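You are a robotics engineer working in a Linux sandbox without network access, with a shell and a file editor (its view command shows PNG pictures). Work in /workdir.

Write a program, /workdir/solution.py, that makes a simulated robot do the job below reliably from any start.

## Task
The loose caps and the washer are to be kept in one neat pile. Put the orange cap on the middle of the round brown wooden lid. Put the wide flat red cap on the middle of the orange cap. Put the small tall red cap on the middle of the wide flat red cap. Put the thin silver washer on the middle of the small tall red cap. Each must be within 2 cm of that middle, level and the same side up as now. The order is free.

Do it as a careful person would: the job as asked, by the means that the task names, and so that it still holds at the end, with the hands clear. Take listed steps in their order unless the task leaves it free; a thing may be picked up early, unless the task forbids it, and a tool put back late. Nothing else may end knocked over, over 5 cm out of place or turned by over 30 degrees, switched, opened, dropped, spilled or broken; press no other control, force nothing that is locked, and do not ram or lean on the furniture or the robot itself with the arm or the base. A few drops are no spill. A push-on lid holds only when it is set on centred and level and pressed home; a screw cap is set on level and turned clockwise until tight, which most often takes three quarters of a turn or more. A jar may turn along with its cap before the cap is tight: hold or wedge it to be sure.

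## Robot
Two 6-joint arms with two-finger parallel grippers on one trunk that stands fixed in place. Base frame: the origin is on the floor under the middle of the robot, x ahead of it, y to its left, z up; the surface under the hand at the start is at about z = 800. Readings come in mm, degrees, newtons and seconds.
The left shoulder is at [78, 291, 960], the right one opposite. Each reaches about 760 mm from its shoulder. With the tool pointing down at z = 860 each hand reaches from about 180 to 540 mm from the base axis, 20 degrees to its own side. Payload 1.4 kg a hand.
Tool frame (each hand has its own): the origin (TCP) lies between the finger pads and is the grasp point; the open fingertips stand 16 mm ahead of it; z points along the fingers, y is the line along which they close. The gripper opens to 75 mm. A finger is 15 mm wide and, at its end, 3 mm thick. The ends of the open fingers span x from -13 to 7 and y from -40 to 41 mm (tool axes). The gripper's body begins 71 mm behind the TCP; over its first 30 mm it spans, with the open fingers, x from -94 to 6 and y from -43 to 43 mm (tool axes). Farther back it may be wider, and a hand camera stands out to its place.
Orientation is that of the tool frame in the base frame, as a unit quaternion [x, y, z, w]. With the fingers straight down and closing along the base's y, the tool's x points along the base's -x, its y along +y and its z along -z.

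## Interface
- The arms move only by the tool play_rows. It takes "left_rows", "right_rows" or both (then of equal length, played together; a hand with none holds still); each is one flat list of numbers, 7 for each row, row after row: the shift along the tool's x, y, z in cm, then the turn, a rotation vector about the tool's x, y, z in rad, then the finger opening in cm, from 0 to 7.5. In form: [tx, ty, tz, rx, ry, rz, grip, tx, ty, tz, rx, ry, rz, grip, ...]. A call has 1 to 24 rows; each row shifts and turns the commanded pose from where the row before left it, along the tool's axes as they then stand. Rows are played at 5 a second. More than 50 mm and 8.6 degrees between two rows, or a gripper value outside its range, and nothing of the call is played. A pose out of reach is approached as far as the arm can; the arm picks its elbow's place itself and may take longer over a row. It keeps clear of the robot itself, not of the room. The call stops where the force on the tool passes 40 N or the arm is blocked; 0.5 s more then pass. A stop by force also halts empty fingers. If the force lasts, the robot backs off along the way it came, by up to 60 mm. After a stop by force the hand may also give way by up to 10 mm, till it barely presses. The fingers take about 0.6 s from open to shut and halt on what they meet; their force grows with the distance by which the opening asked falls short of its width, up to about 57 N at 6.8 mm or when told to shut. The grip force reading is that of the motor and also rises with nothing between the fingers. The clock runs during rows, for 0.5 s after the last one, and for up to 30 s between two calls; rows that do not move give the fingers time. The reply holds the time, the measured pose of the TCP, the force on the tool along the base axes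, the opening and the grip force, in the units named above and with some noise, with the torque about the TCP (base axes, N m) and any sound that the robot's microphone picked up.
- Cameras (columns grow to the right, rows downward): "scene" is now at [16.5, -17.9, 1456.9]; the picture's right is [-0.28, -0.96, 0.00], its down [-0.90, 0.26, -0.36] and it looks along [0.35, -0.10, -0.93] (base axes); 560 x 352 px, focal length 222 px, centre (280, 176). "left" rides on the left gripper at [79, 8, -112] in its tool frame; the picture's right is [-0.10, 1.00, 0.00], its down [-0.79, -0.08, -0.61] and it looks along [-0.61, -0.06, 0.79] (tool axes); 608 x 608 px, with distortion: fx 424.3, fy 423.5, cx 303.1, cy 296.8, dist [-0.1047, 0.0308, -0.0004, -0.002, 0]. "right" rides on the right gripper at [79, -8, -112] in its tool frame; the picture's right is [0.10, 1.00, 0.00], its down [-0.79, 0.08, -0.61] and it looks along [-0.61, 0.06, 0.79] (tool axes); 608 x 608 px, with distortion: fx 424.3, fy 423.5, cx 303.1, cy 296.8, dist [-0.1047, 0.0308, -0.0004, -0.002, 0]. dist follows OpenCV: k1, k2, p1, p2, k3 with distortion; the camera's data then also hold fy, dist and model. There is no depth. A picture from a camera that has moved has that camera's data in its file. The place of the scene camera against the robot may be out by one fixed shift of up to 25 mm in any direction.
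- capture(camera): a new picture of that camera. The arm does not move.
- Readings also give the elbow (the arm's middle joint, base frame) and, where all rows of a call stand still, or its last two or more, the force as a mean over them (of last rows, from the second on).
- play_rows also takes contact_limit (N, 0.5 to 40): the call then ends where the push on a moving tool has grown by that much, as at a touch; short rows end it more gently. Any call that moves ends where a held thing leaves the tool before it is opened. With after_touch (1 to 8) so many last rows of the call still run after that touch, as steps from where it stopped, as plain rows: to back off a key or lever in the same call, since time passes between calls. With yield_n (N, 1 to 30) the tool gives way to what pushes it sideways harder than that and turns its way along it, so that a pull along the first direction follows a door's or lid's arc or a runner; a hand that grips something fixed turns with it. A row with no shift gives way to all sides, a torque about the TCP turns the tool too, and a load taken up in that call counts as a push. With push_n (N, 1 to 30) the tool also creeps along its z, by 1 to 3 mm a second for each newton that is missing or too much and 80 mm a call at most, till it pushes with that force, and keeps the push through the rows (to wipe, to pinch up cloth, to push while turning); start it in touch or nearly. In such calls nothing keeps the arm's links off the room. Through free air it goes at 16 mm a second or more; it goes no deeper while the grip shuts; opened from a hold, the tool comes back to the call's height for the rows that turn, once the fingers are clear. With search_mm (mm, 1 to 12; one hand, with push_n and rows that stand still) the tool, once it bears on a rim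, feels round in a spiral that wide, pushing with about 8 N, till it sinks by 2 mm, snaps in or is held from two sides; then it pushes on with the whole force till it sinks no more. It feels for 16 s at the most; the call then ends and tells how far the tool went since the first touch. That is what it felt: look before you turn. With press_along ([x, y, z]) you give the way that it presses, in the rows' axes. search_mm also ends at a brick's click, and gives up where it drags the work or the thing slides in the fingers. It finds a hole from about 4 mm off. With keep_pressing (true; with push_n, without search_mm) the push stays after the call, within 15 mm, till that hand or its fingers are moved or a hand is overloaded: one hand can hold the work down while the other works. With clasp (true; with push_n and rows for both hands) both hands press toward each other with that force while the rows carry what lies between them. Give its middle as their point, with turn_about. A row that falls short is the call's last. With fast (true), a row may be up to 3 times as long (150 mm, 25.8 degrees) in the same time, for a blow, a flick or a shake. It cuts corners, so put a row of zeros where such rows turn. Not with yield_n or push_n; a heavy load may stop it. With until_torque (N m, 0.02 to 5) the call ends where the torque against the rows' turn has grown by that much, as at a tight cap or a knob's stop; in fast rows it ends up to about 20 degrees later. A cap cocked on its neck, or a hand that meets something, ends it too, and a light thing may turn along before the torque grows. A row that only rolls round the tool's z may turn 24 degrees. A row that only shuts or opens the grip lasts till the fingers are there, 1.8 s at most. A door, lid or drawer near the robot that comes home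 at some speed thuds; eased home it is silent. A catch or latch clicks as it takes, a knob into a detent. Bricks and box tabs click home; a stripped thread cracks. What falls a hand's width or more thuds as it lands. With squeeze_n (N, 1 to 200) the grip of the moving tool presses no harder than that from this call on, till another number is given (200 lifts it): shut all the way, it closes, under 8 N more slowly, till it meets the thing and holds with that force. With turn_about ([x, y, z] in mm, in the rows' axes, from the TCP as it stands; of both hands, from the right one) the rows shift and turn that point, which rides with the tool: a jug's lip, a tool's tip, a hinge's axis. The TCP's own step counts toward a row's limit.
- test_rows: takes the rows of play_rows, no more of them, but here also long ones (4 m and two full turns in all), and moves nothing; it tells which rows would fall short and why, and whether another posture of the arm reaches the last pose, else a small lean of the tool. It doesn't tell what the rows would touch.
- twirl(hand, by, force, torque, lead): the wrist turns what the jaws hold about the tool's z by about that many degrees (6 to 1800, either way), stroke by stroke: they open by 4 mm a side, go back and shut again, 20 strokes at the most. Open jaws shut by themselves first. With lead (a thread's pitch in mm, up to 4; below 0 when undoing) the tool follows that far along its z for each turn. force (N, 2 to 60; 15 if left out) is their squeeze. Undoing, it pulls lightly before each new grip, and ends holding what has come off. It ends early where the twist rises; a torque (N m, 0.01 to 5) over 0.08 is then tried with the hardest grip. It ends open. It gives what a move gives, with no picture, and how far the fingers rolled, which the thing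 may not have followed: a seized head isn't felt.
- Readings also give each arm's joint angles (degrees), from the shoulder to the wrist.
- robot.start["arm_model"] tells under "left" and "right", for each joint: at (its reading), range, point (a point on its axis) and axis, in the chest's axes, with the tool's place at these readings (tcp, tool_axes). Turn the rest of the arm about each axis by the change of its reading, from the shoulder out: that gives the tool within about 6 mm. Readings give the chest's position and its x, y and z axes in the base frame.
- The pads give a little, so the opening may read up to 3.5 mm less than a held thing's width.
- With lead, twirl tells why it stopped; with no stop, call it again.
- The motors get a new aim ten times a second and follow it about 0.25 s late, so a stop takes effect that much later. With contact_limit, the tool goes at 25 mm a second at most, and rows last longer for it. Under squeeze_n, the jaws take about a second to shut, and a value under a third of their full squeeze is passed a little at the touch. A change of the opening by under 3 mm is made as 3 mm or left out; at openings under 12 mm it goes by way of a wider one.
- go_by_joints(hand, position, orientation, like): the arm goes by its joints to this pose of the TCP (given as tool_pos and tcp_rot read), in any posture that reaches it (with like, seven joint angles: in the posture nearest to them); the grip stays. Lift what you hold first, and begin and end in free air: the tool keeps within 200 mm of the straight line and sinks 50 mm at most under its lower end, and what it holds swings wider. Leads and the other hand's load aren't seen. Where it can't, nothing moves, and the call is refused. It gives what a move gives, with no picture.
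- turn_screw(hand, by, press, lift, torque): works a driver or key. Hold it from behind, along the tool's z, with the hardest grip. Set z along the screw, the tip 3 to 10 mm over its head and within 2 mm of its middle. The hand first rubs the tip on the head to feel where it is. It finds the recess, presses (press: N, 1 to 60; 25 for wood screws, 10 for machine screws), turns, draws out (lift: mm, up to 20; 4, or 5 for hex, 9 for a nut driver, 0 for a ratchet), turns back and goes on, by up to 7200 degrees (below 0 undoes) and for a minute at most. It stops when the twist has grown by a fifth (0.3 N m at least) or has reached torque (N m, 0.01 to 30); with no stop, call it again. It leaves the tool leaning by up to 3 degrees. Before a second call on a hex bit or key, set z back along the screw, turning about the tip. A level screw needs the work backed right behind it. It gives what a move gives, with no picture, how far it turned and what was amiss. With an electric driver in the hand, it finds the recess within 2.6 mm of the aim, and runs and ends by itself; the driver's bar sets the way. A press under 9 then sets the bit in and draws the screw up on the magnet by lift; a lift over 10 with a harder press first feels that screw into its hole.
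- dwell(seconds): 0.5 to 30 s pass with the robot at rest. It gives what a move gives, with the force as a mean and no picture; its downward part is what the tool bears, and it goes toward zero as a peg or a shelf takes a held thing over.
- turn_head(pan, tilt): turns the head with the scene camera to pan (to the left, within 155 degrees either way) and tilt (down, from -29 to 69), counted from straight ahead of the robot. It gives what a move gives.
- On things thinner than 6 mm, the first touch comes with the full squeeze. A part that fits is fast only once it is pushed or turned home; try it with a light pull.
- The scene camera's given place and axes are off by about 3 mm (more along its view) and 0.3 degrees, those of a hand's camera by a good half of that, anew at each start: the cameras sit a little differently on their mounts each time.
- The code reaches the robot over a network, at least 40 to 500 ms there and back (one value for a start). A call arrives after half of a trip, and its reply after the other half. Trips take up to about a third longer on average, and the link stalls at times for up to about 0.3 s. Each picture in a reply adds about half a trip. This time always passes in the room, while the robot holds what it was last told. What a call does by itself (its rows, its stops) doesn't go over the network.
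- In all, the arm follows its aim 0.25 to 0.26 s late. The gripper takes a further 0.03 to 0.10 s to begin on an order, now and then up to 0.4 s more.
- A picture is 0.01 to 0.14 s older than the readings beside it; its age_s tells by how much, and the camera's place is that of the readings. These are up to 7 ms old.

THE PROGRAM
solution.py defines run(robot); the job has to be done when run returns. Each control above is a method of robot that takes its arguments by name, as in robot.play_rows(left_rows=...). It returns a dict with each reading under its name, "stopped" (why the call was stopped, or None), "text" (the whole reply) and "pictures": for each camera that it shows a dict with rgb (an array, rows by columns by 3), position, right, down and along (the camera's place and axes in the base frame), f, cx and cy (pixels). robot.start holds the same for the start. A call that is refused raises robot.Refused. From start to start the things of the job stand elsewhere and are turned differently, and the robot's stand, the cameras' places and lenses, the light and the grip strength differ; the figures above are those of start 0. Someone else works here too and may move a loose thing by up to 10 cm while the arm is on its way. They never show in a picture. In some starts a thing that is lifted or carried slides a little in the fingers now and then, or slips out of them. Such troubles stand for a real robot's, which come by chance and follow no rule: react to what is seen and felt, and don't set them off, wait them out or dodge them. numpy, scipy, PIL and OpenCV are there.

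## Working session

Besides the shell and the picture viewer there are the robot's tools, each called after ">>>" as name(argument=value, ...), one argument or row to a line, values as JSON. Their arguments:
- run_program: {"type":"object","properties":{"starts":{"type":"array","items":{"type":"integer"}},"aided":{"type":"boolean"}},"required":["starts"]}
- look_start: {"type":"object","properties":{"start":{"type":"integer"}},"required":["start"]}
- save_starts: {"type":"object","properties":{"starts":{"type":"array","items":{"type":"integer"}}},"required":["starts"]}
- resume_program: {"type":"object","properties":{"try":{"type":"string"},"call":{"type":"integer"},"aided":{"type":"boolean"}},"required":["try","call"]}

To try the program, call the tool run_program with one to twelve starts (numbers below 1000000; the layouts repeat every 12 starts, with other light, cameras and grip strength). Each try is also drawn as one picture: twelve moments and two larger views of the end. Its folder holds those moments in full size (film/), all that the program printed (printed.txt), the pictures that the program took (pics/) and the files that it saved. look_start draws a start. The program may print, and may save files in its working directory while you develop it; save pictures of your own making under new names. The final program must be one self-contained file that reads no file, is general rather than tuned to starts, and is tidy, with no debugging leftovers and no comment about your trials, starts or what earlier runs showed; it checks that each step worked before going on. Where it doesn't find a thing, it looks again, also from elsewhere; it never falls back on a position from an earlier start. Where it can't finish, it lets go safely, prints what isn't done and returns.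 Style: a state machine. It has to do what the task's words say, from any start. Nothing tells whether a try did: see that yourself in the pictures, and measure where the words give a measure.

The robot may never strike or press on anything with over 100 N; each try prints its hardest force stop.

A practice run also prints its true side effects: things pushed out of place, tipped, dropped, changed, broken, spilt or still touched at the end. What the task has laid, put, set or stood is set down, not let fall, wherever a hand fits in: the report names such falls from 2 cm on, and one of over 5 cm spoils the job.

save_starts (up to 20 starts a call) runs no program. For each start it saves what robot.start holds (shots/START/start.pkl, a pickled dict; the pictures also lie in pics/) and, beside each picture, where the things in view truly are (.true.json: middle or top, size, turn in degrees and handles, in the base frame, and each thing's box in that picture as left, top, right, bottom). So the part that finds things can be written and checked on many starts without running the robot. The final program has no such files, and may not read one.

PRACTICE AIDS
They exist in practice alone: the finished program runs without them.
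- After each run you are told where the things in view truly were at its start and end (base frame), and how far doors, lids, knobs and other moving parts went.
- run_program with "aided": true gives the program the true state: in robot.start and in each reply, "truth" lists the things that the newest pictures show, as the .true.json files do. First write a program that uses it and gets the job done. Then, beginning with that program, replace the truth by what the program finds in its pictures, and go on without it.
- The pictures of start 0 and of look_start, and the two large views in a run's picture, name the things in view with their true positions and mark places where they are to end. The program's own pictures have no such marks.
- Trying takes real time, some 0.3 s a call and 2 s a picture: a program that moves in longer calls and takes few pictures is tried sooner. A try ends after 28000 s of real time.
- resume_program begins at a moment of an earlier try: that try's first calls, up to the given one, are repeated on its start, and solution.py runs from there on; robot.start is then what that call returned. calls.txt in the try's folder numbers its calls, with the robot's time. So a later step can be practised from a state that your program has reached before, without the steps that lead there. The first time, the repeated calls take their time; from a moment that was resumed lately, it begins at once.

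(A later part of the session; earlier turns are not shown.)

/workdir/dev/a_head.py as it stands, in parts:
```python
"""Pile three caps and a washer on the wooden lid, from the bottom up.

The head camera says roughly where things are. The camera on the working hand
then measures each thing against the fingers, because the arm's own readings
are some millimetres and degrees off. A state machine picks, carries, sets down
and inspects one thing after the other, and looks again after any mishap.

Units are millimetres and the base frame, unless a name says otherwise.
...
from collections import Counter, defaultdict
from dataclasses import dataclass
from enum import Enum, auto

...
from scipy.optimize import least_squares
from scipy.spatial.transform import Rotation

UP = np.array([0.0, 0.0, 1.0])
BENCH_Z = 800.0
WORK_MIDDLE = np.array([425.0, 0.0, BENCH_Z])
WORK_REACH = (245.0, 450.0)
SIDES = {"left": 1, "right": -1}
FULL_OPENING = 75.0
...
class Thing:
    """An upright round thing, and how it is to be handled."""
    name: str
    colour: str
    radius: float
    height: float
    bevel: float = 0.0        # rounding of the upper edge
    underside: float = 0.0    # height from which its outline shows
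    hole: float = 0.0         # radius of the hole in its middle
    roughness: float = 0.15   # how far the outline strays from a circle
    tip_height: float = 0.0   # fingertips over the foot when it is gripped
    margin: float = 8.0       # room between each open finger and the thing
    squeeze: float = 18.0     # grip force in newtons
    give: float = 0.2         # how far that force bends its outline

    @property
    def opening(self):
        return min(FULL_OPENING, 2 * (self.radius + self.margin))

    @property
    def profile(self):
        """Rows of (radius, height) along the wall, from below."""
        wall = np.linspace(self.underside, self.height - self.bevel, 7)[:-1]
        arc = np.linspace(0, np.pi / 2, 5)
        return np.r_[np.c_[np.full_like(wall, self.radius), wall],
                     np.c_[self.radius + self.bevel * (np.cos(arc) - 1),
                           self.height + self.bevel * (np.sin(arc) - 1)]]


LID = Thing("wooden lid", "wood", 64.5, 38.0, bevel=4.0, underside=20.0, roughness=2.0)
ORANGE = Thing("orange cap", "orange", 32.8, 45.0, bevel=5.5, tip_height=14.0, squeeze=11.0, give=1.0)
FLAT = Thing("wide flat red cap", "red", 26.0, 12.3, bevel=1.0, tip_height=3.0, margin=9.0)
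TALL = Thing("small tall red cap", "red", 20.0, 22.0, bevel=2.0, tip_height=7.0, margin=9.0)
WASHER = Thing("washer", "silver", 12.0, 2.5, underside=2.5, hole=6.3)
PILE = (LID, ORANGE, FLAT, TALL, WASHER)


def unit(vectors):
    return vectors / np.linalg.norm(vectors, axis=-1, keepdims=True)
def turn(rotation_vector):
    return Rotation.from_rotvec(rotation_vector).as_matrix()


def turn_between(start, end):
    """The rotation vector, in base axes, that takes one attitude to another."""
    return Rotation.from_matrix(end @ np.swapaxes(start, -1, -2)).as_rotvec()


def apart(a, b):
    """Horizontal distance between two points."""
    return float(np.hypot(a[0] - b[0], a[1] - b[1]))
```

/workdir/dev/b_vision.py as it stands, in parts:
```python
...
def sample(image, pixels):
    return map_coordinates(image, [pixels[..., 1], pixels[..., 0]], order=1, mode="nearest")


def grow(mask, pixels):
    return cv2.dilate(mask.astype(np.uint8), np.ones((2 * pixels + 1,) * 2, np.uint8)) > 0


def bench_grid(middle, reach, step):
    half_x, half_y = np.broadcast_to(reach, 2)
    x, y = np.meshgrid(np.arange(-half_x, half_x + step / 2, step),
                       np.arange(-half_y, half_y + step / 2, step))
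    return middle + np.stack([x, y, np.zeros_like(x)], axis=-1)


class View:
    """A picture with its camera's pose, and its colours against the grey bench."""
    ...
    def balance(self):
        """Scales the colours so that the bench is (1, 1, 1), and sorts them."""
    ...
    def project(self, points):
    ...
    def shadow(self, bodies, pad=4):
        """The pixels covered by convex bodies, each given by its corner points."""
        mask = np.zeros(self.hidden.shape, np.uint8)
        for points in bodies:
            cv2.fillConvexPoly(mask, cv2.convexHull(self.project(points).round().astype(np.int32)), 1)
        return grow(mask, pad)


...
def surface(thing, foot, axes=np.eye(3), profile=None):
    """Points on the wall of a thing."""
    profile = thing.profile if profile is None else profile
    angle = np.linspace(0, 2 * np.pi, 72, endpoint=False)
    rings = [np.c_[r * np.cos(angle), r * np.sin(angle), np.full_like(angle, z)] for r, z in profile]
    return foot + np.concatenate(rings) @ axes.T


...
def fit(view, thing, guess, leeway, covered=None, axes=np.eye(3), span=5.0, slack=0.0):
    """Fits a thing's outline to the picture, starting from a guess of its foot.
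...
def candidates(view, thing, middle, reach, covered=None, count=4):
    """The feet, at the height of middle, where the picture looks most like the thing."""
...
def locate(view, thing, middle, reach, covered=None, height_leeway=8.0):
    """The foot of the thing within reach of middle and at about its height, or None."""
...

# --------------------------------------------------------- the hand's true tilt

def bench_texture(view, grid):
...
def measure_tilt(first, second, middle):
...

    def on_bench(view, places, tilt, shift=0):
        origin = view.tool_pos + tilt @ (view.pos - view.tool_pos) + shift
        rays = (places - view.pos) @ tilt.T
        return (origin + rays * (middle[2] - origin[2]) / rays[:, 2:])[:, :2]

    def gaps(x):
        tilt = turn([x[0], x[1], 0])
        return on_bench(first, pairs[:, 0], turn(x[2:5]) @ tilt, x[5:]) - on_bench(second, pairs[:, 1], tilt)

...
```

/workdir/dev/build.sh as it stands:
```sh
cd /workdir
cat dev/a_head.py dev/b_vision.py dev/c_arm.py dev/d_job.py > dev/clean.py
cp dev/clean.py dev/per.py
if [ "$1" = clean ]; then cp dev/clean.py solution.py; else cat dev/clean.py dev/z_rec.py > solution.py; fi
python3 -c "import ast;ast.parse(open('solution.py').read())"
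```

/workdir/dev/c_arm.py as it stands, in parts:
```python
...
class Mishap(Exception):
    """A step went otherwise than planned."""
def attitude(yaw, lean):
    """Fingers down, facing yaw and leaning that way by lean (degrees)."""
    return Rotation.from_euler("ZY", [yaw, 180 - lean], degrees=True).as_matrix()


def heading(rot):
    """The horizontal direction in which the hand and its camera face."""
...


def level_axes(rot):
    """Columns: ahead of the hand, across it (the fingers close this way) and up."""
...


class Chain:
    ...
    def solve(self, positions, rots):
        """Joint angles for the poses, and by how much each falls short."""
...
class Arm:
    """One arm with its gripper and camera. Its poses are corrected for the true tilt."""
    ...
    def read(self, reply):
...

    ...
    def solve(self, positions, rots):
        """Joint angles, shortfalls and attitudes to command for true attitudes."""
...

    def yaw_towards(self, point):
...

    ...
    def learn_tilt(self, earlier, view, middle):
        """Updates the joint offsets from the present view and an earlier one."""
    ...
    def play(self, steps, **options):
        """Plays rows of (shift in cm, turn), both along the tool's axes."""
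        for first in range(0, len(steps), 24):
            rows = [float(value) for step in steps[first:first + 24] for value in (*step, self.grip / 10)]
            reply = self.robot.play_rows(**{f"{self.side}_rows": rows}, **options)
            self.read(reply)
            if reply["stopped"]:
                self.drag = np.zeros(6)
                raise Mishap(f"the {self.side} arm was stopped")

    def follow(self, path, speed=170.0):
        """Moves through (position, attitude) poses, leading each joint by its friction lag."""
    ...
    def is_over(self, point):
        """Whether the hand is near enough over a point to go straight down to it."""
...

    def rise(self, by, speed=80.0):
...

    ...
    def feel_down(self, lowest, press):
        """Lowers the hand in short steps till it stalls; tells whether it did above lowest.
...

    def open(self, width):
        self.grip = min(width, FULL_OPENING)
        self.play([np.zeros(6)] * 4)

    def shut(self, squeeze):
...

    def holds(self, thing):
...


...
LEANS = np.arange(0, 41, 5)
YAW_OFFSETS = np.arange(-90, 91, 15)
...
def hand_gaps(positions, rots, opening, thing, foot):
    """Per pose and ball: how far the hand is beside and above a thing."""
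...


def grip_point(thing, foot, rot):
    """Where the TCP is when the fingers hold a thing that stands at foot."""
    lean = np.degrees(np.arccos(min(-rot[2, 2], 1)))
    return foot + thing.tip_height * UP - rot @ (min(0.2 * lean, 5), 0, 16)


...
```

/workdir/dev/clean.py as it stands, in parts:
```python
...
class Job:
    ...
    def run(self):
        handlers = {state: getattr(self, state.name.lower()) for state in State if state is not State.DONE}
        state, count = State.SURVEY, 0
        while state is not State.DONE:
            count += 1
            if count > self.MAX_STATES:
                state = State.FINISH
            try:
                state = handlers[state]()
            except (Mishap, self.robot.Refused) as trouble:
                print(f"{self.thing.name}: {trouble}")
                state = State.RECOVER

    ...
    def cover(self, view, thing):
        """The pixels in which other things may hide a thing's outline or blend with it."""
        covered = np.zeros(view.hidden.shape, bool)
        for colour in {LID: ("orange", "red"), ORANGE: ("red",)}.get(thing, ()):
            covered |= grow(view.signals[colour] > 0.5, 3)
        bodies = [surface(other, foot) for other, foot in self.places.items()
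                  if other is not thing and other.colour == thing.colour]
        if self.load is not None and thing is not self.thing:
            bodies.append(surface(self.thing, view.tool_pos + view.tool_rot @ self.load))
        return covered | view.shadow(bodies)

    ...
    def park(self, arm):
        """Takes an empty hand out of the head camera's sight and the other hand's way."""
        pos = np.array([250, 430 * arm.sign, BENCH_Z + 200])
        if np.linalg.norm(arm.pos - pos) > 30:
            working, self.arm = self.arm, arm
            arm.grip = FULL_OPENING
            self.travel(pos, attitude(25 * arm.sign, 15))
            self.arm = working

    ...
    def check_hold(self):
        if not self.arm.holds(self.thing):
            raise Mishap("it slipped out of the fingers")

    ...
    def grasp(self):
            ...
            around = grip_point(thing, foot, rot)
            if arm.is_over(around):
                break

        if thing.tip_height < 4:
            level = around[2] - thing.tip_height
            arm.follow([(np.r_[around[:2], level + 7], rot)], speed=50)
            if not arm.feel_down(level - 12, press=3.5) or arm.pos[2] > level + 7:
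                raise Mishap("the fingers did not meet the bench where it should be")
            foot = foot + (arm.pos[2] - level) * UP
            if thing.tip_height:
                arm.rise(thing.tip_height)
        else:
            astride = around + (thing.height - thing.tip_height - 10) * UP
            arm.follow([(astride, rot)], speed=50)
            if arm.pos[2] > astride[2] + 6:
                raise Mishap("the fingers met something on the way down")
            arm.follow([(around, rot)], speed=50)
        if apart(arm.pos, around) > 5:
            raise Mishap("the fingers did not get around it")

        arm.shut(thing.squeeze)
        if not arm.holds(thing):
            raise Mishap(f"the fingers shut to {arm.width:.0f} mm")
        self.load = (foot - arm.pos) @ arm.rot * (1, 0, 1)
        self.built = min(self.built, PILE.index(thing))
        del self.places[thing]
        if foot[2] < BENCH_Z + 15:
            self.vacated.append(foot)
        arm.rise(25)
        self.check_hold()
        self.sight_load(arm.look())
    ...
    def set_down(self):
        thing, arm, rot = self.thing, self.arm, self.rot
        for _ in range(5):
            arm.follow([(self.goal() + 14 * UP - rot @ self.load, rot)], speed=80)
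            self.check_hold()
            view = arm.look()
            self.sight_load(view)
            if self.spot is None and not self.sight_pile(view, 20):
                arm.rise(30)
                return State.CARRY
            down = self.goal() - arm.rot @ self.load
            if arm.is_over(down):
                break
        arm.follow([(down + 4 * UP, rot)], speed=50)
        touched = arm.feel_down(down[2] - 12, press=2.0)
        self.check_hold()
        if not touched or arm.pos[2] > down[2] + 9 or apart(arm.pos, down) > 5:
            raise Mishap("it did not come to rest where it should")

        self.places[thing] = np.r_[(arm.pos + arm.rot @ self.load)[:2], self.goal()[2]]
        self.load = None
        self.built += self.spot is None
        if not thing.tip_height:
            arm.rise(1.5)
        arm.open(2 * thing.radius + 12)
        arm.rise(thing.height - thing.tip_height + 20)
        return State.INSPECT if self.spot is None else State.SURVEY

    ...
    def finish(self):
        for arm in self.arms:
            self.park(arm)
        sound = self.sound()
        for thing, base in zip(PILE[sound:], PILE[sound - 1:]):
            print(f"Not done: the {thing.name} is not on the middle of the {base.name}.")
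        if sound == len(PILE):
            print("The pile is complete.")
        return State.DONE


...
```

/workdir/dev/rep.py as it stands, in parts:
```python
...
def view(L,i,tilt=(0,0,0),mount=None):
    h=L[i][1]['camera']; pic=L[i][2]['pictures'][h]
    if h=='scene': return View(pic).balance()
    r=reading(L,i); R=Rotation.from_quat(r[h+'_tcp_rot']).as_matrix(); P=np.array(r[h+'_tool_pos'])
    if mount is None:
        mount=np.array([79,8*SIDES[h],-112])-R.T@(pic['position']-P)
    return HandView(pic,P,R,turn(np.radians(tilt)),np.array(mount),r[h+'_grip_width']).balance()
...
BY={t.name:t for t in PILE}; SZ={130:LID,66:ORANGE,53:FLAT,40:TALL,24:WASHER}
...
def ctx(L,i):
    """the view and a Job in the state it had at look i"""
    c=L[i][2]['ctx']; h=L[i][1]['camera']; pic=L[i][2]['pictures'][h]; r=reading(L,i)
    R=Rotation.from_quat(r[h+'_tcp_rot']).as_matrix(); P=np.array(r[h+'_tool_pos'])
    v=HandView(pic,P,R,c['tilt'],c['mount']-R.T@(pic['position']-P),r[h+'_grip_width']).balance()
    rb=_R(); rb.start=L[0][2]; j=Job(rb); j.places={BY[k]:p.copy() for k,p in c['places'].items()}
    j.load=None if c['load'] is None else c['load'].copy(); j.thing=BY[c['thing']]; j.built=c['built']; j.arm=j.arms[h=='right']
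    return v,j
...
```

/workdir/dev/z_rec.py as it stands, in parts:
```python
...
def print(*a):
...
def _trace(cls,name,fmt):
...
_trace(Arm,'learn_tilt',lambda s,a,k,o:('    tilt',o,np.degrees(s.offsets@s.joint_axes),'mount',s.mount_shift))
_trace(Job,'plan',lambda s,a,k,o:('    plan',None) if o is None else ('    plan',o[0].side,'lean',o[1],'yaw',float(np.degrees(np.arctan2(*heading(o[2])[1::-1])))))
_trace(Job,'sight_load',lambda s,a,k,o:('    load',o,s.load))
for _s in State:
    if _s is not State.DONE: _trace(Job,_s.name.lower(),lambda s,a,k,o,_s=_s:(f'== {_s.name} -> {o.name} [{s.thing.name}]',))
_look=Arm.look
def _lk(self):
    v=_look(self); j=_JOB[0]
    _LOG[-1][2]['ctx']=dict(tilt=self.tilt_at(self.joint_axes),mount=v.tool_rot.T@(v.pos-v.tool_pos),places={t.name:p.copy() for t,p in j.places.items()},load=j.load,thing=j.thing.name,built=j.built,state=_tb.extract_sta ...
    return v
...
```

View /tmp/a.png

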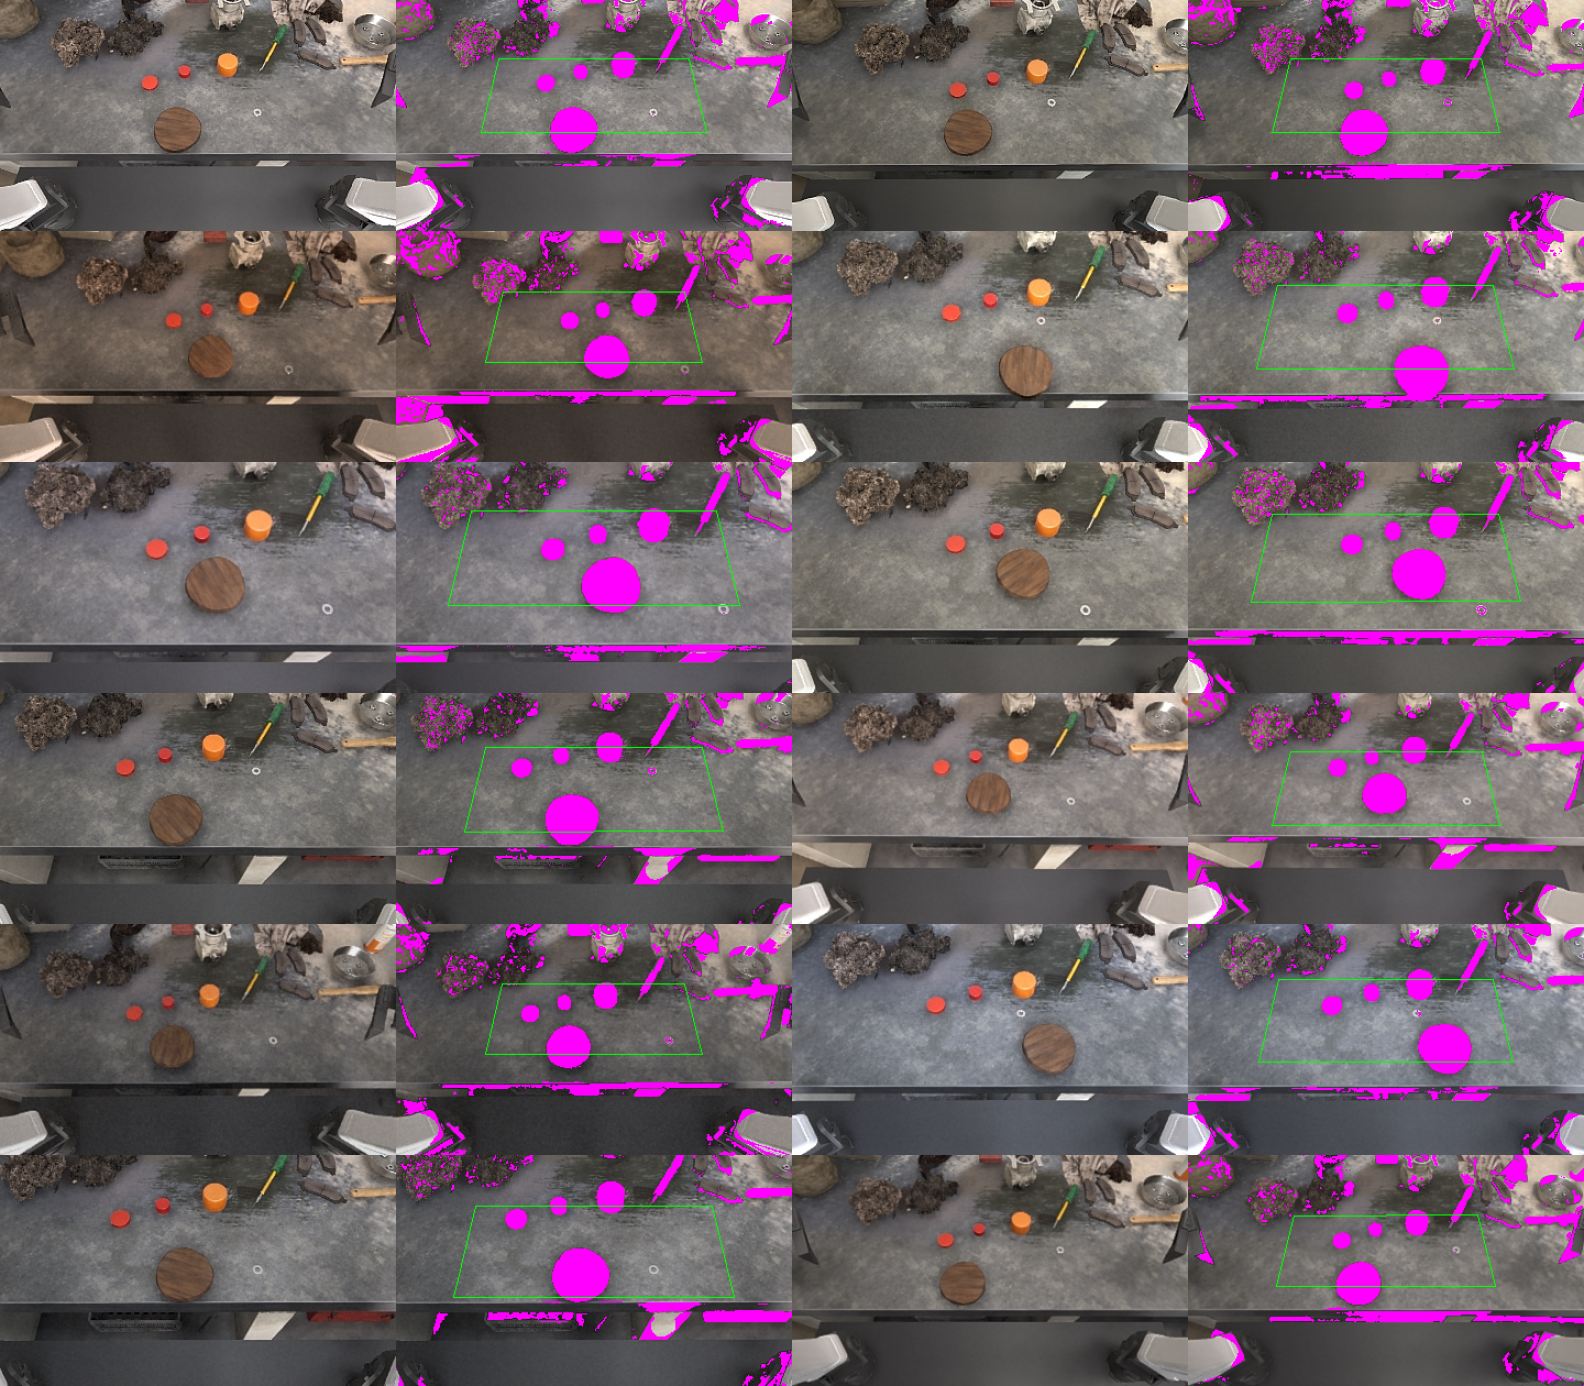

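```bash
cd /workdir/dev; mkdir -p v1; cp a_head.py b_vision.py c_arm.py d_job.py z_rec.py v1/
python3 - <<'E'
import re
p='a_head.py'; s=open(p).read()
s=s.replace('''"""Pile three caps and a washer on the wooden lid, from the bottom up.

The head camera says roughly where things are. The camera on the working hand
then measures each thing against the fingers, because the arm's own readings
are some millimetres and degrees off. A state machine picks, carries, sets down
and inspects one thing after the other, and looks again after any mishap.
''','''"""Pile three caps and a washer on the wooden lid.

The head camera says roughly where things are. The camera on the working hand
then measures each thing against the fingers, because the arm's own readings
are some millimetres and degrees off. A state machine picks, carries, sets down
and inspects one thing after the other, and looks again after any mishap.

The washer can only be held by its thin edge and must not turn over, so it is
never lifted high: the tall cap is set down beside it, the washer is laid on
the cap there, and the two go on the pile together.
''')
s=s.replace('''from dataclasses import dataclass
''','''from contextlib import suppress
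from dataclasses import dataclass
''')
s=s.replace('''from scipy.spatial.transform''','''from scipy.spatial import cKDTree
from scipy.spatial.transform''')
s=s.replace('''WORK_REACH = (245.0, 450.0)
''','''WORK_REACH = (245.0, 450.0)      # things are looked for this far around the middle
SPOT_REACH = (125.0, 330.0)      # and may be put down this far around it
''')
s=s.replace('''    tip_height: float = 0.0   # fingertips over the foot when it is gripped
''','''    tip_height: float = 0.0   # fingertips over the bench when it is gripped there
    hover: float = 14.0       # height over its goal at which it is lined up
''')
s=s.replace('bevel=1.0, tip_height=3.0, margin=9.0','bevel=1.0, margin=9.0').replace('bevel=2.0, tip_height=7.0','bevel=2.0, tip_height=3.5')
s=s.replace('underside=2.5, hole=6.3)','underside=2.5, hole=6.3, hover=9.0, squeeze=10.0)')
s=s.replace('''PILE = (LID, ORANGE, FLAT, TALL, WASHER)
''','''PILE = (LID, ORANGE, FLAT, TALL, WASHER)
BASE = dict(zip(PILE[1:], PILE))
ORDER = (ORANGE, FLAT, WASHER, TALL)
''')
s=s.replace('''    """Horizontal distance between two points."""
    return float(np.hypot(a[0] - b[0], a[1] - b[1]))
''','''    """Horizontal distance between points."""
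    return np.linalg.norm((a - b)[..., :2], axis=-1)


def on_bench(foot):
    return foot[2] < BENCH_Z + 11
''')
open(p,'w').write(s)

p='b_vision.py'; s=open(p).read()
s=s.replace('''# --------------------------------------------------------- the hand's true tilt
''','''def find_clutter(view, covered):
    """Points of the work area that do not look like the bare bench."""
    grey = (50 * np.log(view.rgb.mean(axis=2)) + 150).clip(0, 255).astype(np.uint8)
    odd = (view.saturation > 0.25) | (cv2.absdiff(grey, cv2.medianBlur(grey, 31)) > 22)
    grid = bench_grid(WORK_MIDDLE, WORK_REACH, 4.0).reshape(-1, 3)
    return grid[sample((odd & ~covered).astype(np.float32), view.project(grid)) > 0.5]


# --------------------------------------------------------- the hand's true tilt
''')
s=s.replace('def on_bench(view, places, tilt, shift=0):','def landing(view, places, tilt, shift=0):').replace('return on_bench(first, pairs[:, 0], turn(x[2:5]) @ tilt, x[5:]) - on_bench(second','return landing(first, pairs[:, 0], turn(x[2:5]) @ tilt, x[5:]) - landing(second')
open(p,'w').write(s)

p='c_arm.py'; s=open(p).read()
s=s.replace('''raise Mishap(f"the {self.side} arm was stopped")''','''raise Mishap(reply["stopped"].split(";")[0])''')
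s=s.replace('''    def open(self, width):''','''    def lower(self, pos, rot):
        """Goes down to a pose that has to be free."""
        self.follow([(pos, rot)], speed=50)
        if self.feel_down(pos[2] + 3, press=3.5):
            raise Mishap("the fingers met something on the way down")

    def open(self, width):''')
i=s.index('def grip_point')
s=s[:i]+'''def grip_point(foot, rot, tip_height):
    """Where the TCP is when the fingertips stand so high over a thing's foot."""
    lean = np.degrees(np.arccos(min(-rot[2, 2], 1)))
    return foot + tip_height * UP - rot @ (min(0.2 * lean, 5), 0, 16)


def pick_points(thing, foot, rot, sign):
    """The TCP for the far look, the near look, just over the thing, and around it."""
    over = grip_point(foot, rot, thing.height + 10)
    return [over + rot @ (0, 45 * sign, -95), over + rot @ (0, 0, -35), over,
            grip_point(foot, rot, thing.tip_height)]


def place_points(thing, foot, rot, landmark):
    """The TCP for looking at a landmark, and with the thing over its goal, on it and let go."""
    look = grip_point(landmark, rot, thing.tip_height) - 50 * rot[:, 2] + 10 * heading(rot)
    heights = (thing.tip_height + thing.hover, thing.tip_height, thing.height + 20)
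    return [look] + [grip_point(foot, rot, height) for height in heights]


def rate_attitudes(arm, points, opening, foot, obstacles):
    """Costs (inf if not possible) and attitudes, by lean and yaw, for working at foot.

    points gives the places through which the TCP has to go in an attitude.
    """
    yaws = arm.yaw_towards(foot) + YAW_OFFSETS
    rots = np.array([[attitude(yaw, lean) for yaw in yaws] for lean in LEANS])
    stations = np.array([points(rot) for rot in rots.reshape(-1, 3, 3)])
    positions = stations.reshape(-1, 3)
    each_rot = np.repeat(rots.reshape(-1, 3, 3), stations.shape[1], axis=0)
    angles, shortfall, _ = arm.solve(positions, each_rot)

    spare = np.degrees(np.minimum(angles - arm.chain.low, arm.chain.high - angles))
    spare[:, 2] = spare[:, 2] / 3 - 4      # a nearly straight elbow has little reach left
    spare = spare.min(axis=1)
    room = np.full(len(positions), 40.0)
    for other, other_foot in obstacles:
        beside, above, radii = hand_gaps(positions, each_rot, opening, other, other_foot)
        room = np.minimum(room, (np.hypot(beside.clip(0), above.clip(0)) - radii).min(axis=1))
    cost = 2.5 * np.maximum(0, 14 - spare) + 0.02 * (40 - room) ** 2
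    cost[(shortfall > 2) | (spare < 2) | (room < 2)] = np.inf
    return cost.reshape(len(LEANS), len(yaws), -1).max(axis=2) + 0.1 * np.abs(YAW_OFFSETS), rots
'''
open(p,'w').write(s)
E
cat > d_job.py <<'E'


# ----------------------------------------------------------- the state machine

class State(Enum):
    SURVEY = auto()     # find the things with the head camera
    SEARCH = auto()     # look for a missing thing with the hand cameras
    CHOOSE = auto()     # decide which thing goes where next
    APPROACH = auto()   # bring a hand near the thing and measure the hand's tilt
    GRASP = auto()      # line the fingers up, grip and lift
    CARRY = auto()      # take the thing to where it is to go
    SET_DOWN = auto()   # line it up, lower it till it touches, let go
    INSPECT = auto()    # measure a stack as it now stands
    RECOVER = auto()    # get clear after a mishap
    FINISH = auto()     # clear the hands and report


class Job:
    MAX_STATES = 200
    MAX_GRASPS = 10     # for each thing
    MAX_SEARCHES = 3    # for each thing
    CENTRED = 8.0       # a cap is set down again if it is farther from the middle
    ACCEPTED = 16.0     # the same for the washer, and for a cap that bears another
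    HOP = 110.0         # over a shorter way the washer goes just up and across

    def __init__(self, robot):
        self.robot = robot
        self.troubles = (Mishap, robot.Refused)
        self.arms = [Arm(robot, side) for side in SIDES]
        self.arm = self.arms[0]
        self.places = {}                       # thing -> foot, as last seen; not while it is held
        self.laid = set()                      # things that lie on their base
        self.checked = set()                   # those of them that were seen there
        self.abandoned = set()
        self.clutter = np.empty((0, 3))        # points of the bench that are taken by something else
        self.false_leads = defaultdict(list)   # thing -> places where a hand camera found none
        self.grasps, self.searches = Counter(), Counter()

        self.thing = ORANGE                    # the thing being worked on
        self.mark, self.offset = LID, None     # its goal: a thing (or None) and the way from there
        self.origin = None                     # where it was picked up
        self.load = None                       # its foot in the tool frame while it is held
        self.lean, self.rot = None, None       # the hand's attitude: an index into LEANS, and in full

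    def run(self):
        state = State.SURVEY
        for _ in range(self.MAX_STATES):
            if state is State.FINISH:
                break
            try:
                state = getattr(self, state.name.lower())()
            except self.troubles as trouble:
                print(f"{self.thing.name}: {trouble}")
                state = State.RECOVER
        self.finish()

    # ---- what is where

    def stack(self, thing):
        """The things that lie on each other together with this one, from below."""
        low = high = PILE.index(thing)
        while PILE[low] in self.laid:
            low -= 1
        while high + 1 < len(PILE) and PILE[high + 1] in self.laid:
            high += 1
        return PILE[low:high + 1]

    def riders(self, thing):
        stack = self.stack(thing)
        return stack[stack.index(thing) + 1:]

    def top_of(self, thing):
        return self.places[thing] + thing.height * UP

    def off_centre(self, thing):
        return apart(self.places[thing], self.places[BASE[thing]])

    def is_done(self, thing):
        if thing not in self.laid:
            return False
        easily_moved = thing is not WASHER and set(self.riders(thing)) <= {WASHER}
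        return self.off_centre(thing) <= (self.CENTRED if easily_moved else self.ACCEPTED)

    def put_at(self, thing, foot):
        """Notes a thing's place; the rest of its stack goes along."""
        shift = foot - self.places.get(thing, foot)
        self.places.update({part: self.places.get(part, foot) + shift for part in self.stack(thing)})

    def forget(self, thing):
        """Drops what is known of a thing and of those on it."""
        for part in (thing, *self.riders(thing)):
            self.places.pop(part, None)
            self.laid.discard(part)

    def obstacles(self, height=-np.inf):
        """The things that reach above a height and do not go along with the present one."""
        moving = (self.thing, *self.riders(self.thing))
        return [(thing, foot) for thing, foot in self.places.items()
                if thing not in moving and foot[2] + thing.height > height + 4]

    def free_spot(self, near):
        """A place on the bench with room for the present thing, as near to a point as may be."""
        spots = bench_grid(WORK_MIDDLE, SPOT_REACH, 5.0).reshape(-1, 3)
        cost = apart(spots, near) + 0.15 * apart(spots, WORK_MIDDLE)
        for other, foot in self.obstacles():
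            needed = self.thing.radius + other.radius + 24 + (self.top_of(other)[2] - BENCH_Z) / 2
            cost += 4 * (needed - apart(spots, foot)).clip(0)
        cost += 3 * cKDTree(self.clutter).query_ball_point(spots, self.thing.radius + 30, return_length=True)
        return spots[cost.argmin()]

    def goal(self):
        """Where the foot of the present thing is to go."""
        return self.offset if self.mark is None else self.places[self.mark] + self.offset

    def goes_on_base(self):
        return self.mark is BASE[self.thing]

    def hops(self, start):
        return self.thing is WASHER and self.goes_on_base() and apart(start, self.goal()) < self.HOP

    # ---- looking

    def cover(self, view, thing):
        """The pixels in which other things may hide a thing's outline or blend with it."""
        covered = np.zeros(view.hidden.shape, bool)
        for colour in {LID: ("orange", "red"), ORANGE: ("red",)}.get(thing, ()):
            covered |= grow(view.signals[colour] > 0.5, 3)
        bodies = [surface(other, foot) for other, foot in self.places.items()
                  if other is not thing and other.colour == thing.colour]
        if self.load is not None and thing is not self.thing:
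            bodies.append(surface(self.thing, view.tool_pos + view.tool_rot @ self.load))
        return covered | view.shadow(bodies)

    def sight_stack(self, view, thing, reach):
        """Measures the stack to which a thing belongs; returns the parts that were seen."""
        stack = self.stack(thing)
        for anchor in (ORANGE, LID) if stack[:2] == (LID, ORANGE) else stack[:1]:
            foot = locate(view, anchor, self.places[anchor], reach, self.cover(view, anchor))
            if foot is not None:
                break
        else:
            return set()
        self.put_at(anchor, foot)
        seen = {anchor}
        for part in stack:
            if part is not anchor:
                foot = locate(view, part, self.places[part], 24, self.cover(view, part), 1.5)
                if foot is not None:
                    self.places[part] = foot
                    seen.add(part)
        return seen

    def sight_load(self, view):
        """Measures where the held thing now sits in the fingers."""
        sighting = fit(view, self.thing, view.tool_pos + view.tool_rot @ self.load, (4, 1.5, 4),
                       self.cover(view, self.thing), level_axes(view.tool_rot), span=8, slack=self.thing.give)
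        if sighting.good:
            self.load = (sighting.foot - view.tool_pos) @ view.tool_rot

    def find(self, view, thing, near, reach):
        """Looks for a thing on each wider thing nearby and on the bench; tells whether it was found."""
        bearers = [other for other in PILE[:PILE.index(thing)][::-1]
                   if other in self.places and apart(self.places[other], near) < reach + other.radius]
        for bottom in {self.stack(bearer)[0] for bearer in bearers}:
            self.sight_stack(view, bottom, 45)
        for bearer in (*bearers, None):
            if bearer is None:
                foot = locate(view, thing, np.r_[near[:2], BENCH_Z], reach)
            else:
                foot = locate(view, thing, self.top_of(bearer), bearer.radius, self.cover(view, thing), 2.0)
            if foot is not None:
                if bearer is not BASE.get(thing):
                    self.laid.discard(thing)
                elif thing is WASHER:
                    self.laid.add(thing)
                self.put_at(thing, foot)
                return True
        return False

    # ---- moving about

    def travel(self, pos, rot):
        """Moves the working arm straight across, over whatever stands in the way; a load is kept low."""
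        arm = self.arm
        share = np.linspace(0, 1, 25)[:, None]
        positions = arm.pos + share * (pos - arm.pos)
        rots = turn(share * turn_between(arm.rot, rot)) @ arm.rot
        if self.load is None:
            hanging, spread, speed = 18, 10, 170
            positions[:, 2] = positions[:, 2].clip(BENCH_Z + 70 + hanging)
        else:
            hanging, spread, speed = -(arm.rot @ self.load)[2], self.thing.radius, 120
            positions[:, 2] = BENCH_Z + 32 + hanging
        lift = np.zeros(len(positions))
        for other, foot in self.places.items():
            beside, above, radii = hand_gaps(positions, rots, arm.width, other, foot)
            lift = np.maximum(lift, (22 + radii - above - (beside - radii - 35).clip(0)).max(axis=1))
            beside = apart(positions, foot) - other.radius - spread
            above = positions[:, 2] - hanging - self.top_of(other)[2]
            lift = np.maximum(lift, 22 - above - (beside - 35).clip(0))
        positions[:, 2] += lift
        arm.follow([*zip(positions, rots), (pos, rot)], speed)

    def park(self, arm):
        """Takes an empty hand out of the head camera's sight and the other hand's way."""
        pos = np.array([250, 430 * arm.sign, BENCH_Z + 200])
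        if np.linalg.norm(arm.pos - pos) > 30:
            self.arm, arm.grip = arm, FULL_OPENING
            self.travel(pos, attitude(25 * arm.sign, 15))

    def use(self, arm):
        for other in self.arms:
            if other is not arm:
                self.park(other)
        self.arm = arm

    def set_down_points(self, rot):
        landmark = self.goal() if self.mark is None else self.top_of(self.mark)
        return place_points(self.thing, self.goal(), rot, landmark)

    def rate_set_down(self, arm):
        goal = self.goal()
        return rate_attitudes(arm, self.set_down_points, self.thing.opening, goal, self.obstacles(goal[2]))

    def plan(self, arms):
        """Settles on the attitude that serves best to pick the thing up and to set it down.

        Returns the arm for it, or None if none of them can do both.
        """
        thing, foot, options = self.thing, self.places[self.thing], []
        for arm in arms:
            pick, rots = rate_attitudes(arm, partial(pick_points, thing, foot, sign=arm.sign),
                                        thing.opening, foot, self.obstacles(foot[2]))
            place, _ = self.rate_set_down(arm)
            if not self.hops(foot):
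                place = place.min(axis=1, keepdims=True)
            cost = pick + place + LEANS[:, None] * (2.0 if thing is WASHER else 1.0)
            best = np.unravel_index(cost.argmin(), cost.shape)
            options.append((cost[best], arm, best[0], rots[best]))
        cost, arm, lean, rot = min(options, key=lambda option: option[0])
        if np.isinf(cost):
            return None
        self.lean, self.rot = lean, rot
        return arm

    def check_hold(self):
        if not self.arm.holds(self.thing):
            raise Mishap("it slipped out of the fingers")

    def let_go(self):
        """Opens the fingers from around the thing that they have set down, and rises clear."""
        thing, arm = self.thing, self.arm
        self.load = None
        if not thing.tip_height:
            arm.rise(1.5)
        arm.open(2 * thing.radius + 12)
        arm.rise(thing.height - thing.tip_height + 20)

    # ---- states

    def survey(self):
        for arm in self.arms:
            self.park(arm)
        self.robot.turn_head(pan=0, tilt=60)
        view = View(self.robot.capture(camera="scene")["pictures"]["scene"]).balance()
        for thing in PILE:
            if thing in self.laid:
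                continue
            covered = self.cover(view, LID) if thing is LID else None
            for foot, score in candidates(view, thing, WORK_MIDDLE, WORK_REACH, covered):
                if score > 0.7 and sum(apart(foot, lead) < 30 for lead in self.false_leads[thing]) < 2:
                    self.put_at(thing, foot)
                    break
        self.clutter = find_clutter(view, view.shadow([surface(*item) for item in self.places.items()], pad=6))
        self.checked.clear()
        return State.CHOOSE

    def search(self):
        thing = self.thing
        self.searches[thing] += 1
        if self.searches[thing] > self.MAX_SEARCHES:
            self.abandoned.add(thing)
            return State.CHOOSE
        last_seen = (self.false_leads[thing] or [WORK_MIDDLE])[-1]
        spots = bench_grid(WORK_MIDDLE, (140, 350), 140).reshape(-1, 3)
        for spot in spots[apart(spots, last_seen).argsort()]:
            self.use(self.arms[0] if spot[1] > 0 else self.arms[1])
            rot = attitude(self.arm.yaw_towards(spot), 20)
            self.travel(spot - 200 * rot[:, 2], rot)
            if self.find(self.arm.look(), thing, spot, 130):
                return State.CHOOSE
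        self.false_leads[thing].clear()
        return State.SURVEY

    def choose(self):
        unchecked = [thing for thing in PILE if thing in self.laid - self.checked]
        if unchecked:
            self.thing = self.stack(unchecked[0])[-1]
            return State.INSPECT
        waiting = [thing for thing in ORDER
                   if not self.is_done(thing) and not {thing, BASE[thing]} & self.abandoned]
        if not waiting:
            return State.FINISH
        thing = waiting[0]
        for self.thing in (BASE[thing], thing):
            if self.thing not in self.places:
                return State.SEARCH

        self.mark, self.offset = BASE[thing], BASE[thing].height * UP
        in_the_way = [rider for rider in self.riders(thing) if rider is not WASHER]
        if in_the_way:
            self.thing = in_the_way[-1]
            self.mark, self.offset = None, self.free_spot(self.places[thing])
        elif thing is WASHER and not (self.hops(self.places[WASHER]) and on_bench(self.places[TALL])):
            self.thing, washer = TALL, self.places[WASHER]
            spot = self.free_spot(washer)
            if on_bench(self.places[TALL]) and apart(self.places[TALL], spot) < 45:
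                self.thing = WASHER
            else:
                self.mark, self.offset = WASHER, spot - washer
        if self.grasps[self.thing] >= self.MAX_GRASPS:
            self.abandoned.add(thing)
            return State.CHOOSE
        return State.APPROACH

    def approach(self):
        thing, expected = self.thing, self.places[self.thing]
        arm = self.plan(self.arms)
        if arm is None:
            self.mark, self.offset = None, self.free_spot(WORK_MIDDLE)
            arm = self.plan(self.arms)
        if arm is None:
            return self.lose_track("it is out of reach")
        self.use(arm)
        arm.grip = thing.opening
        side = arm.sign * (-1) ** len(self.false_leads[thing])
        self.travel(pick_points(thing, expected, self.rot, side)[0], self.rot)
        far_view = arm.look()
        was_laid = thing in self.laid
        if not self.find(far_view, thing, expected, 130):
            return self.lose_track("it is not where it was")
        foot = self.places[thing]
        if apart(foot, expected) > 45 or was_laid != (thing in self.laid):
            self.checked -= {thing, *self.riders(thing)}
            return State.CHOOSE

        arm.follow([(pick_points(thing, foot, self.rot, arm.sign)[1], self.rot)])
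        view = arm.look()
        arm.learn_tilt(far_view, view, np.r_[foot[:2], min(foot[2], BENCH_Z + 8)])
        foot = locate(view, thing, foot, 20, self.cover(view, thing))
        if foot is None:
            return State.APPROACH
        self.put_at(thing, foot)
        if self.hops(foot):
            self.sight_stack(view, self.mark, 45) or self.sight_stack(far_view, self.mark, 45)
        self.plan([arm])
        return State.GRASP

    def lose_track(self, why):
        print(f"{self.thing.name}: {why}")
        self.false_leads[self.thing].append(self.places[self.thing])
        self.forget(self.thing)
        return State.SURVEY

    def grasp(self):
        thing, arm, rot = self.thing, self.arm, self.rot
        self.grasps[thing] += 1
        foot = self.places[thing]
        tip_height = thing.tip_height if on_bench(foot) else 0.4 * thing.height
        for _ in range(5):
            arm.follow([(pick_points(thing, foot, rot, arm.sign)[2], rot)], speed=80)
            view = arm.look()
            foot = locate(view, thing, foot, 15, self.cover(view, thing))
            if foot is None:
                arm.rise(30)
                return State.APPROACH
            self.put_at(thing, foot)
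            if arm.is_over(grip_point(foot, rot, tip_height)):
                break

        if thing.height > 18:
            arm.lower(grip_point(foot, rot, thing.height - 10), rot)
        if tip_height > 4:
            arm.lower(grip_point(foot, rot, tip_height), rot)
        else:
            level = grip_point(foot, rot, 0)
            arm.follow([(level + 7 * UP, rot)], speed=50)
            if not arm.feel_down(level[2] - 12, press=3.5) or arm.pos[2] > level[2] + 7:
                raise Mishap("the fingers did not meet the bench where it should be")
            foot = foot + (arm.pos[2] - level[2]) * UP
            if thing.tip_height:
                arm.rise(thing.tip_height)
        if apart(arm.pos, grip_point(foot, rot, tip_height)) > 5:
            raise Mishap("the fingers did not get around it")

        arm.shut(thing.squeeze)
        if not arm.holds(thing):
            raise Mishap(f"the fingers shut to {arm.width:.0f} mm")
        self.origin, self.load = foot, (foot - arm.pos) @ arm.rot * (1, 0, 1)
        self.laid.discard(thing)
        for part in self.stack(thing):
            del self.places[part]
        arm.rise(thing.hover + 3)
        self.check_hold()
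        self.sight_load(arm.look())
        return State.CARRY

    def carry(self):
        arm, goal = self.arm, self.goal()
        if self.hops(arm.pos):
            arm.rise(goal[2] + self.thing.hover - (arm.pos + arm.rot @ self.load)[2])
            return State.SET_DOWN
        costs, rots = self.rate_set_down(arm)
        if np.isinf(costs[self.lean].min()):
            raise Mishap("its goal is out of reach")
        self.rot = rots[self.lean, costs[self.lean].argmin()]
        self.travel(self.set_down_points(self.rot)[0], self.rot)
        self.check_hold()
        view = arm.look()
        self.sight_load(view)
        if self.mark is not None and not self.sight_stack(view, self.mark, 130):
            raise Mishap(f"the {self.mark.name} is not in sight")
        return State.CARRY if apart(self.goal(), goal) > 45 else State.SET_DOWN

    def set_down(self):
        thing, arm, rot = self.thing, self.arm, self.rot
        for _ in range(5):
            arm.follow([(self.goal() + thing.hover * UP - rot @ self.load, rot)], speed=80)
            self.check_hold()
            view = arm.look()
            self.sight_load(view)
            if self.goes_on_base() and not self.sight_stack(view, self.mark, 30):
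                raise Mishap(f"the {self.mark.name} is not in sight")
            down = self.goal() - arm.rot @ self.load
            if arm.is_over(down):
                break
        arm.follow([(down + 4 * UP, rot)], speed=50)
        touched = arm.feel_down(down[2] - 12, press=2.0)
        self.check_hold()
        if not touched or arm.pos[2] > down[2] + 9 or apart(arm.pos, down) > 5:
            raise Mishap("it did not come to rest where it should")

        self.places[thing] = np.r_[(arm.pos + arm.rot @ self.load)[:2], self.goal()[2]]
        for rider in self.riders(thing):
            self.places[rider] = self.top_of(BASE[rider])
        if self.goes_on_base():
            self.laid.add(thing)
        self.checked -= set(self.stack(thing))
        self.let_go()
        return State.SURVEY if self.mark is None else State.CHOOSE

    def inspect(self):
        top, stack = self.thing, self.stack(self.thing)
        self.use(self.nearer_arm(self.places[top]))
        arm, seen = self.arm, set()
        arm.grip = FULL_OPENING
        for aside in (0, 20, -20):
            rot = attitude(arm.yaw_towards(self.places[top]) + aside, 20)
            self.travel(self.top_of(top) + 55 * UP - 50 * heading(rot), rot)
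            seen |= self.sight_stack(arm.look(), top, 60)
            if top in seen:
                self.checked |= set(stack)
                return State.CHOOSE
        missing = stack[1 + max((stack.index(part) for part in seen), default=-1)]
        print(f"{missing.name}: it is not where it was put")
        self.forget(missing)
        return State.SURVEY

    def nearer_arm(self, point):
        """The arm that is at a point already, or else the one on its side."""
        if apart(self.arm.pos, point) < 100:
            return self.arm
        return self.arms[0] if point[1] > 0 else self.arms[1]

    def recover(self):
        thing, arm = self.thing, self.arm
        if self.load is not None and arm.holds(thing):
            arm.rise(thing.hover)
            self.mark, self.offset = None, self.free_spot(self.origin)
            return State.CARRY
        if self.load is not None:
            self.forget(thing)
            self.places[thing] = np.r_[(arm.pos + arm.rot @ self.load)[:2], BENCH_Z]
            self.load = None
        arm.open(thing.opening)
        arm.rise(40)
        return State.SURVEY

    def finish(self):
        if self.load is not None:
            self.forget(self.thing)
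            with suppress(*self.troubles):
                self.travel(self.free_spot(self.origin) + 20 * UP - self.rot @ self.load, self.rot)
            with suppress(*self.troubles):
                self.arm.feel_down(BENCH_Z, press=2.0)
            with suppress(*self.troubles):
                self.let_go()
        for arm in self.arms:
            with suppress(*self.troubles):
                self.park(arm)
        for thing, base in BASE.items():
            if self.is_done(thing) and thing in self.checked:
                print(f"The {thing.name} lies {self.off_centre(thing):.0f} mm from the middle of the {base.name}.")
            else:
                print(f"Not done: the {thing.name} is not on the middle of the {base.name}.")


def run(robot):
    Job(robot).run()
E
sed -i 's/^from enum import Enum, auto/from enum import Enum, auto\nfrom functools import partial/' a_head.py
python3 - <<'E'
p='z_rec.py'; s=open(p).read()
s=s.replace("""('    plan',o[0].side,'lean',o[1],'yaw',float(np.degrees(np.arctan2(*heading(o[2])[1::-1])))))""","""('    plan',o.side,'lean',LEANS[s.lean],'yaw',float(np.degrees(np.arctan2(*heading(s.rot)[1::-1]))),'goal',s.goal(),s.mark and s.mark.name))""")
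s=s.replace("if _s is not State.DONE:","if _s is not State.FINISH:")
s=s.replace("built=j.built,","laid=[t.name for t in j.laid],")
s=s.replace("_trace(Job,'sight_load',lambda s,a,k,o:('    load',o,s.load))","_trace(Job,'sight_load',lambda s,a,k,o:('    load',s.load))\n_trace(Job,'sight_stack',lambda s,a,k,o:('    stack',a[1].name,'seen',[t.name for t in PILE if t in o]))")
open(p,'w').write(s)
p='rep.py'; s=open(p).read()
s=s.replace("j.built=c['built']","j.laid={BY[n] for n in c['laid']} if 'laid' in c else set(PILE[1:c['built']])")
open(p,'w').write(s)
E
cd ..; sh dev/build.sh; python3 -m pyflakes dev/clean.py 2>&1 | head
```

```text
python3.13: No module named pyflakes
```

```bash
cd /workdir/dev; python3 - <<'E'
p='d_job.py'; s=open(p).read()
s=s.replace('''        return self.thing is WASHER and self.goes_on_base() and apart(start, self.goal()) < self.HOP
''','''        """Whether the present thing is the washer, with its cap on the bench right beside it."""
        return (self.thing is WASHER and self.mark is TALL and on_bench(start)
                and on_bench(self.places[TALL]) and apart(start, self.places[TALL]) < self.HOP)
''')
s=s.replace("elif thing is WASHER and not (self.hops(self.places[WASHER]) and on_bench(self.places[TALL])):","elif thing is WASHER and not self.hops(self.places[WASHER]):")
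s=s.replace("if self.hops(arm.pos):","if self.hops(self.origin):")
open(p,'w').write(s)
E
cd ..; sh dev/build.sh
```

```text
(no output)
```

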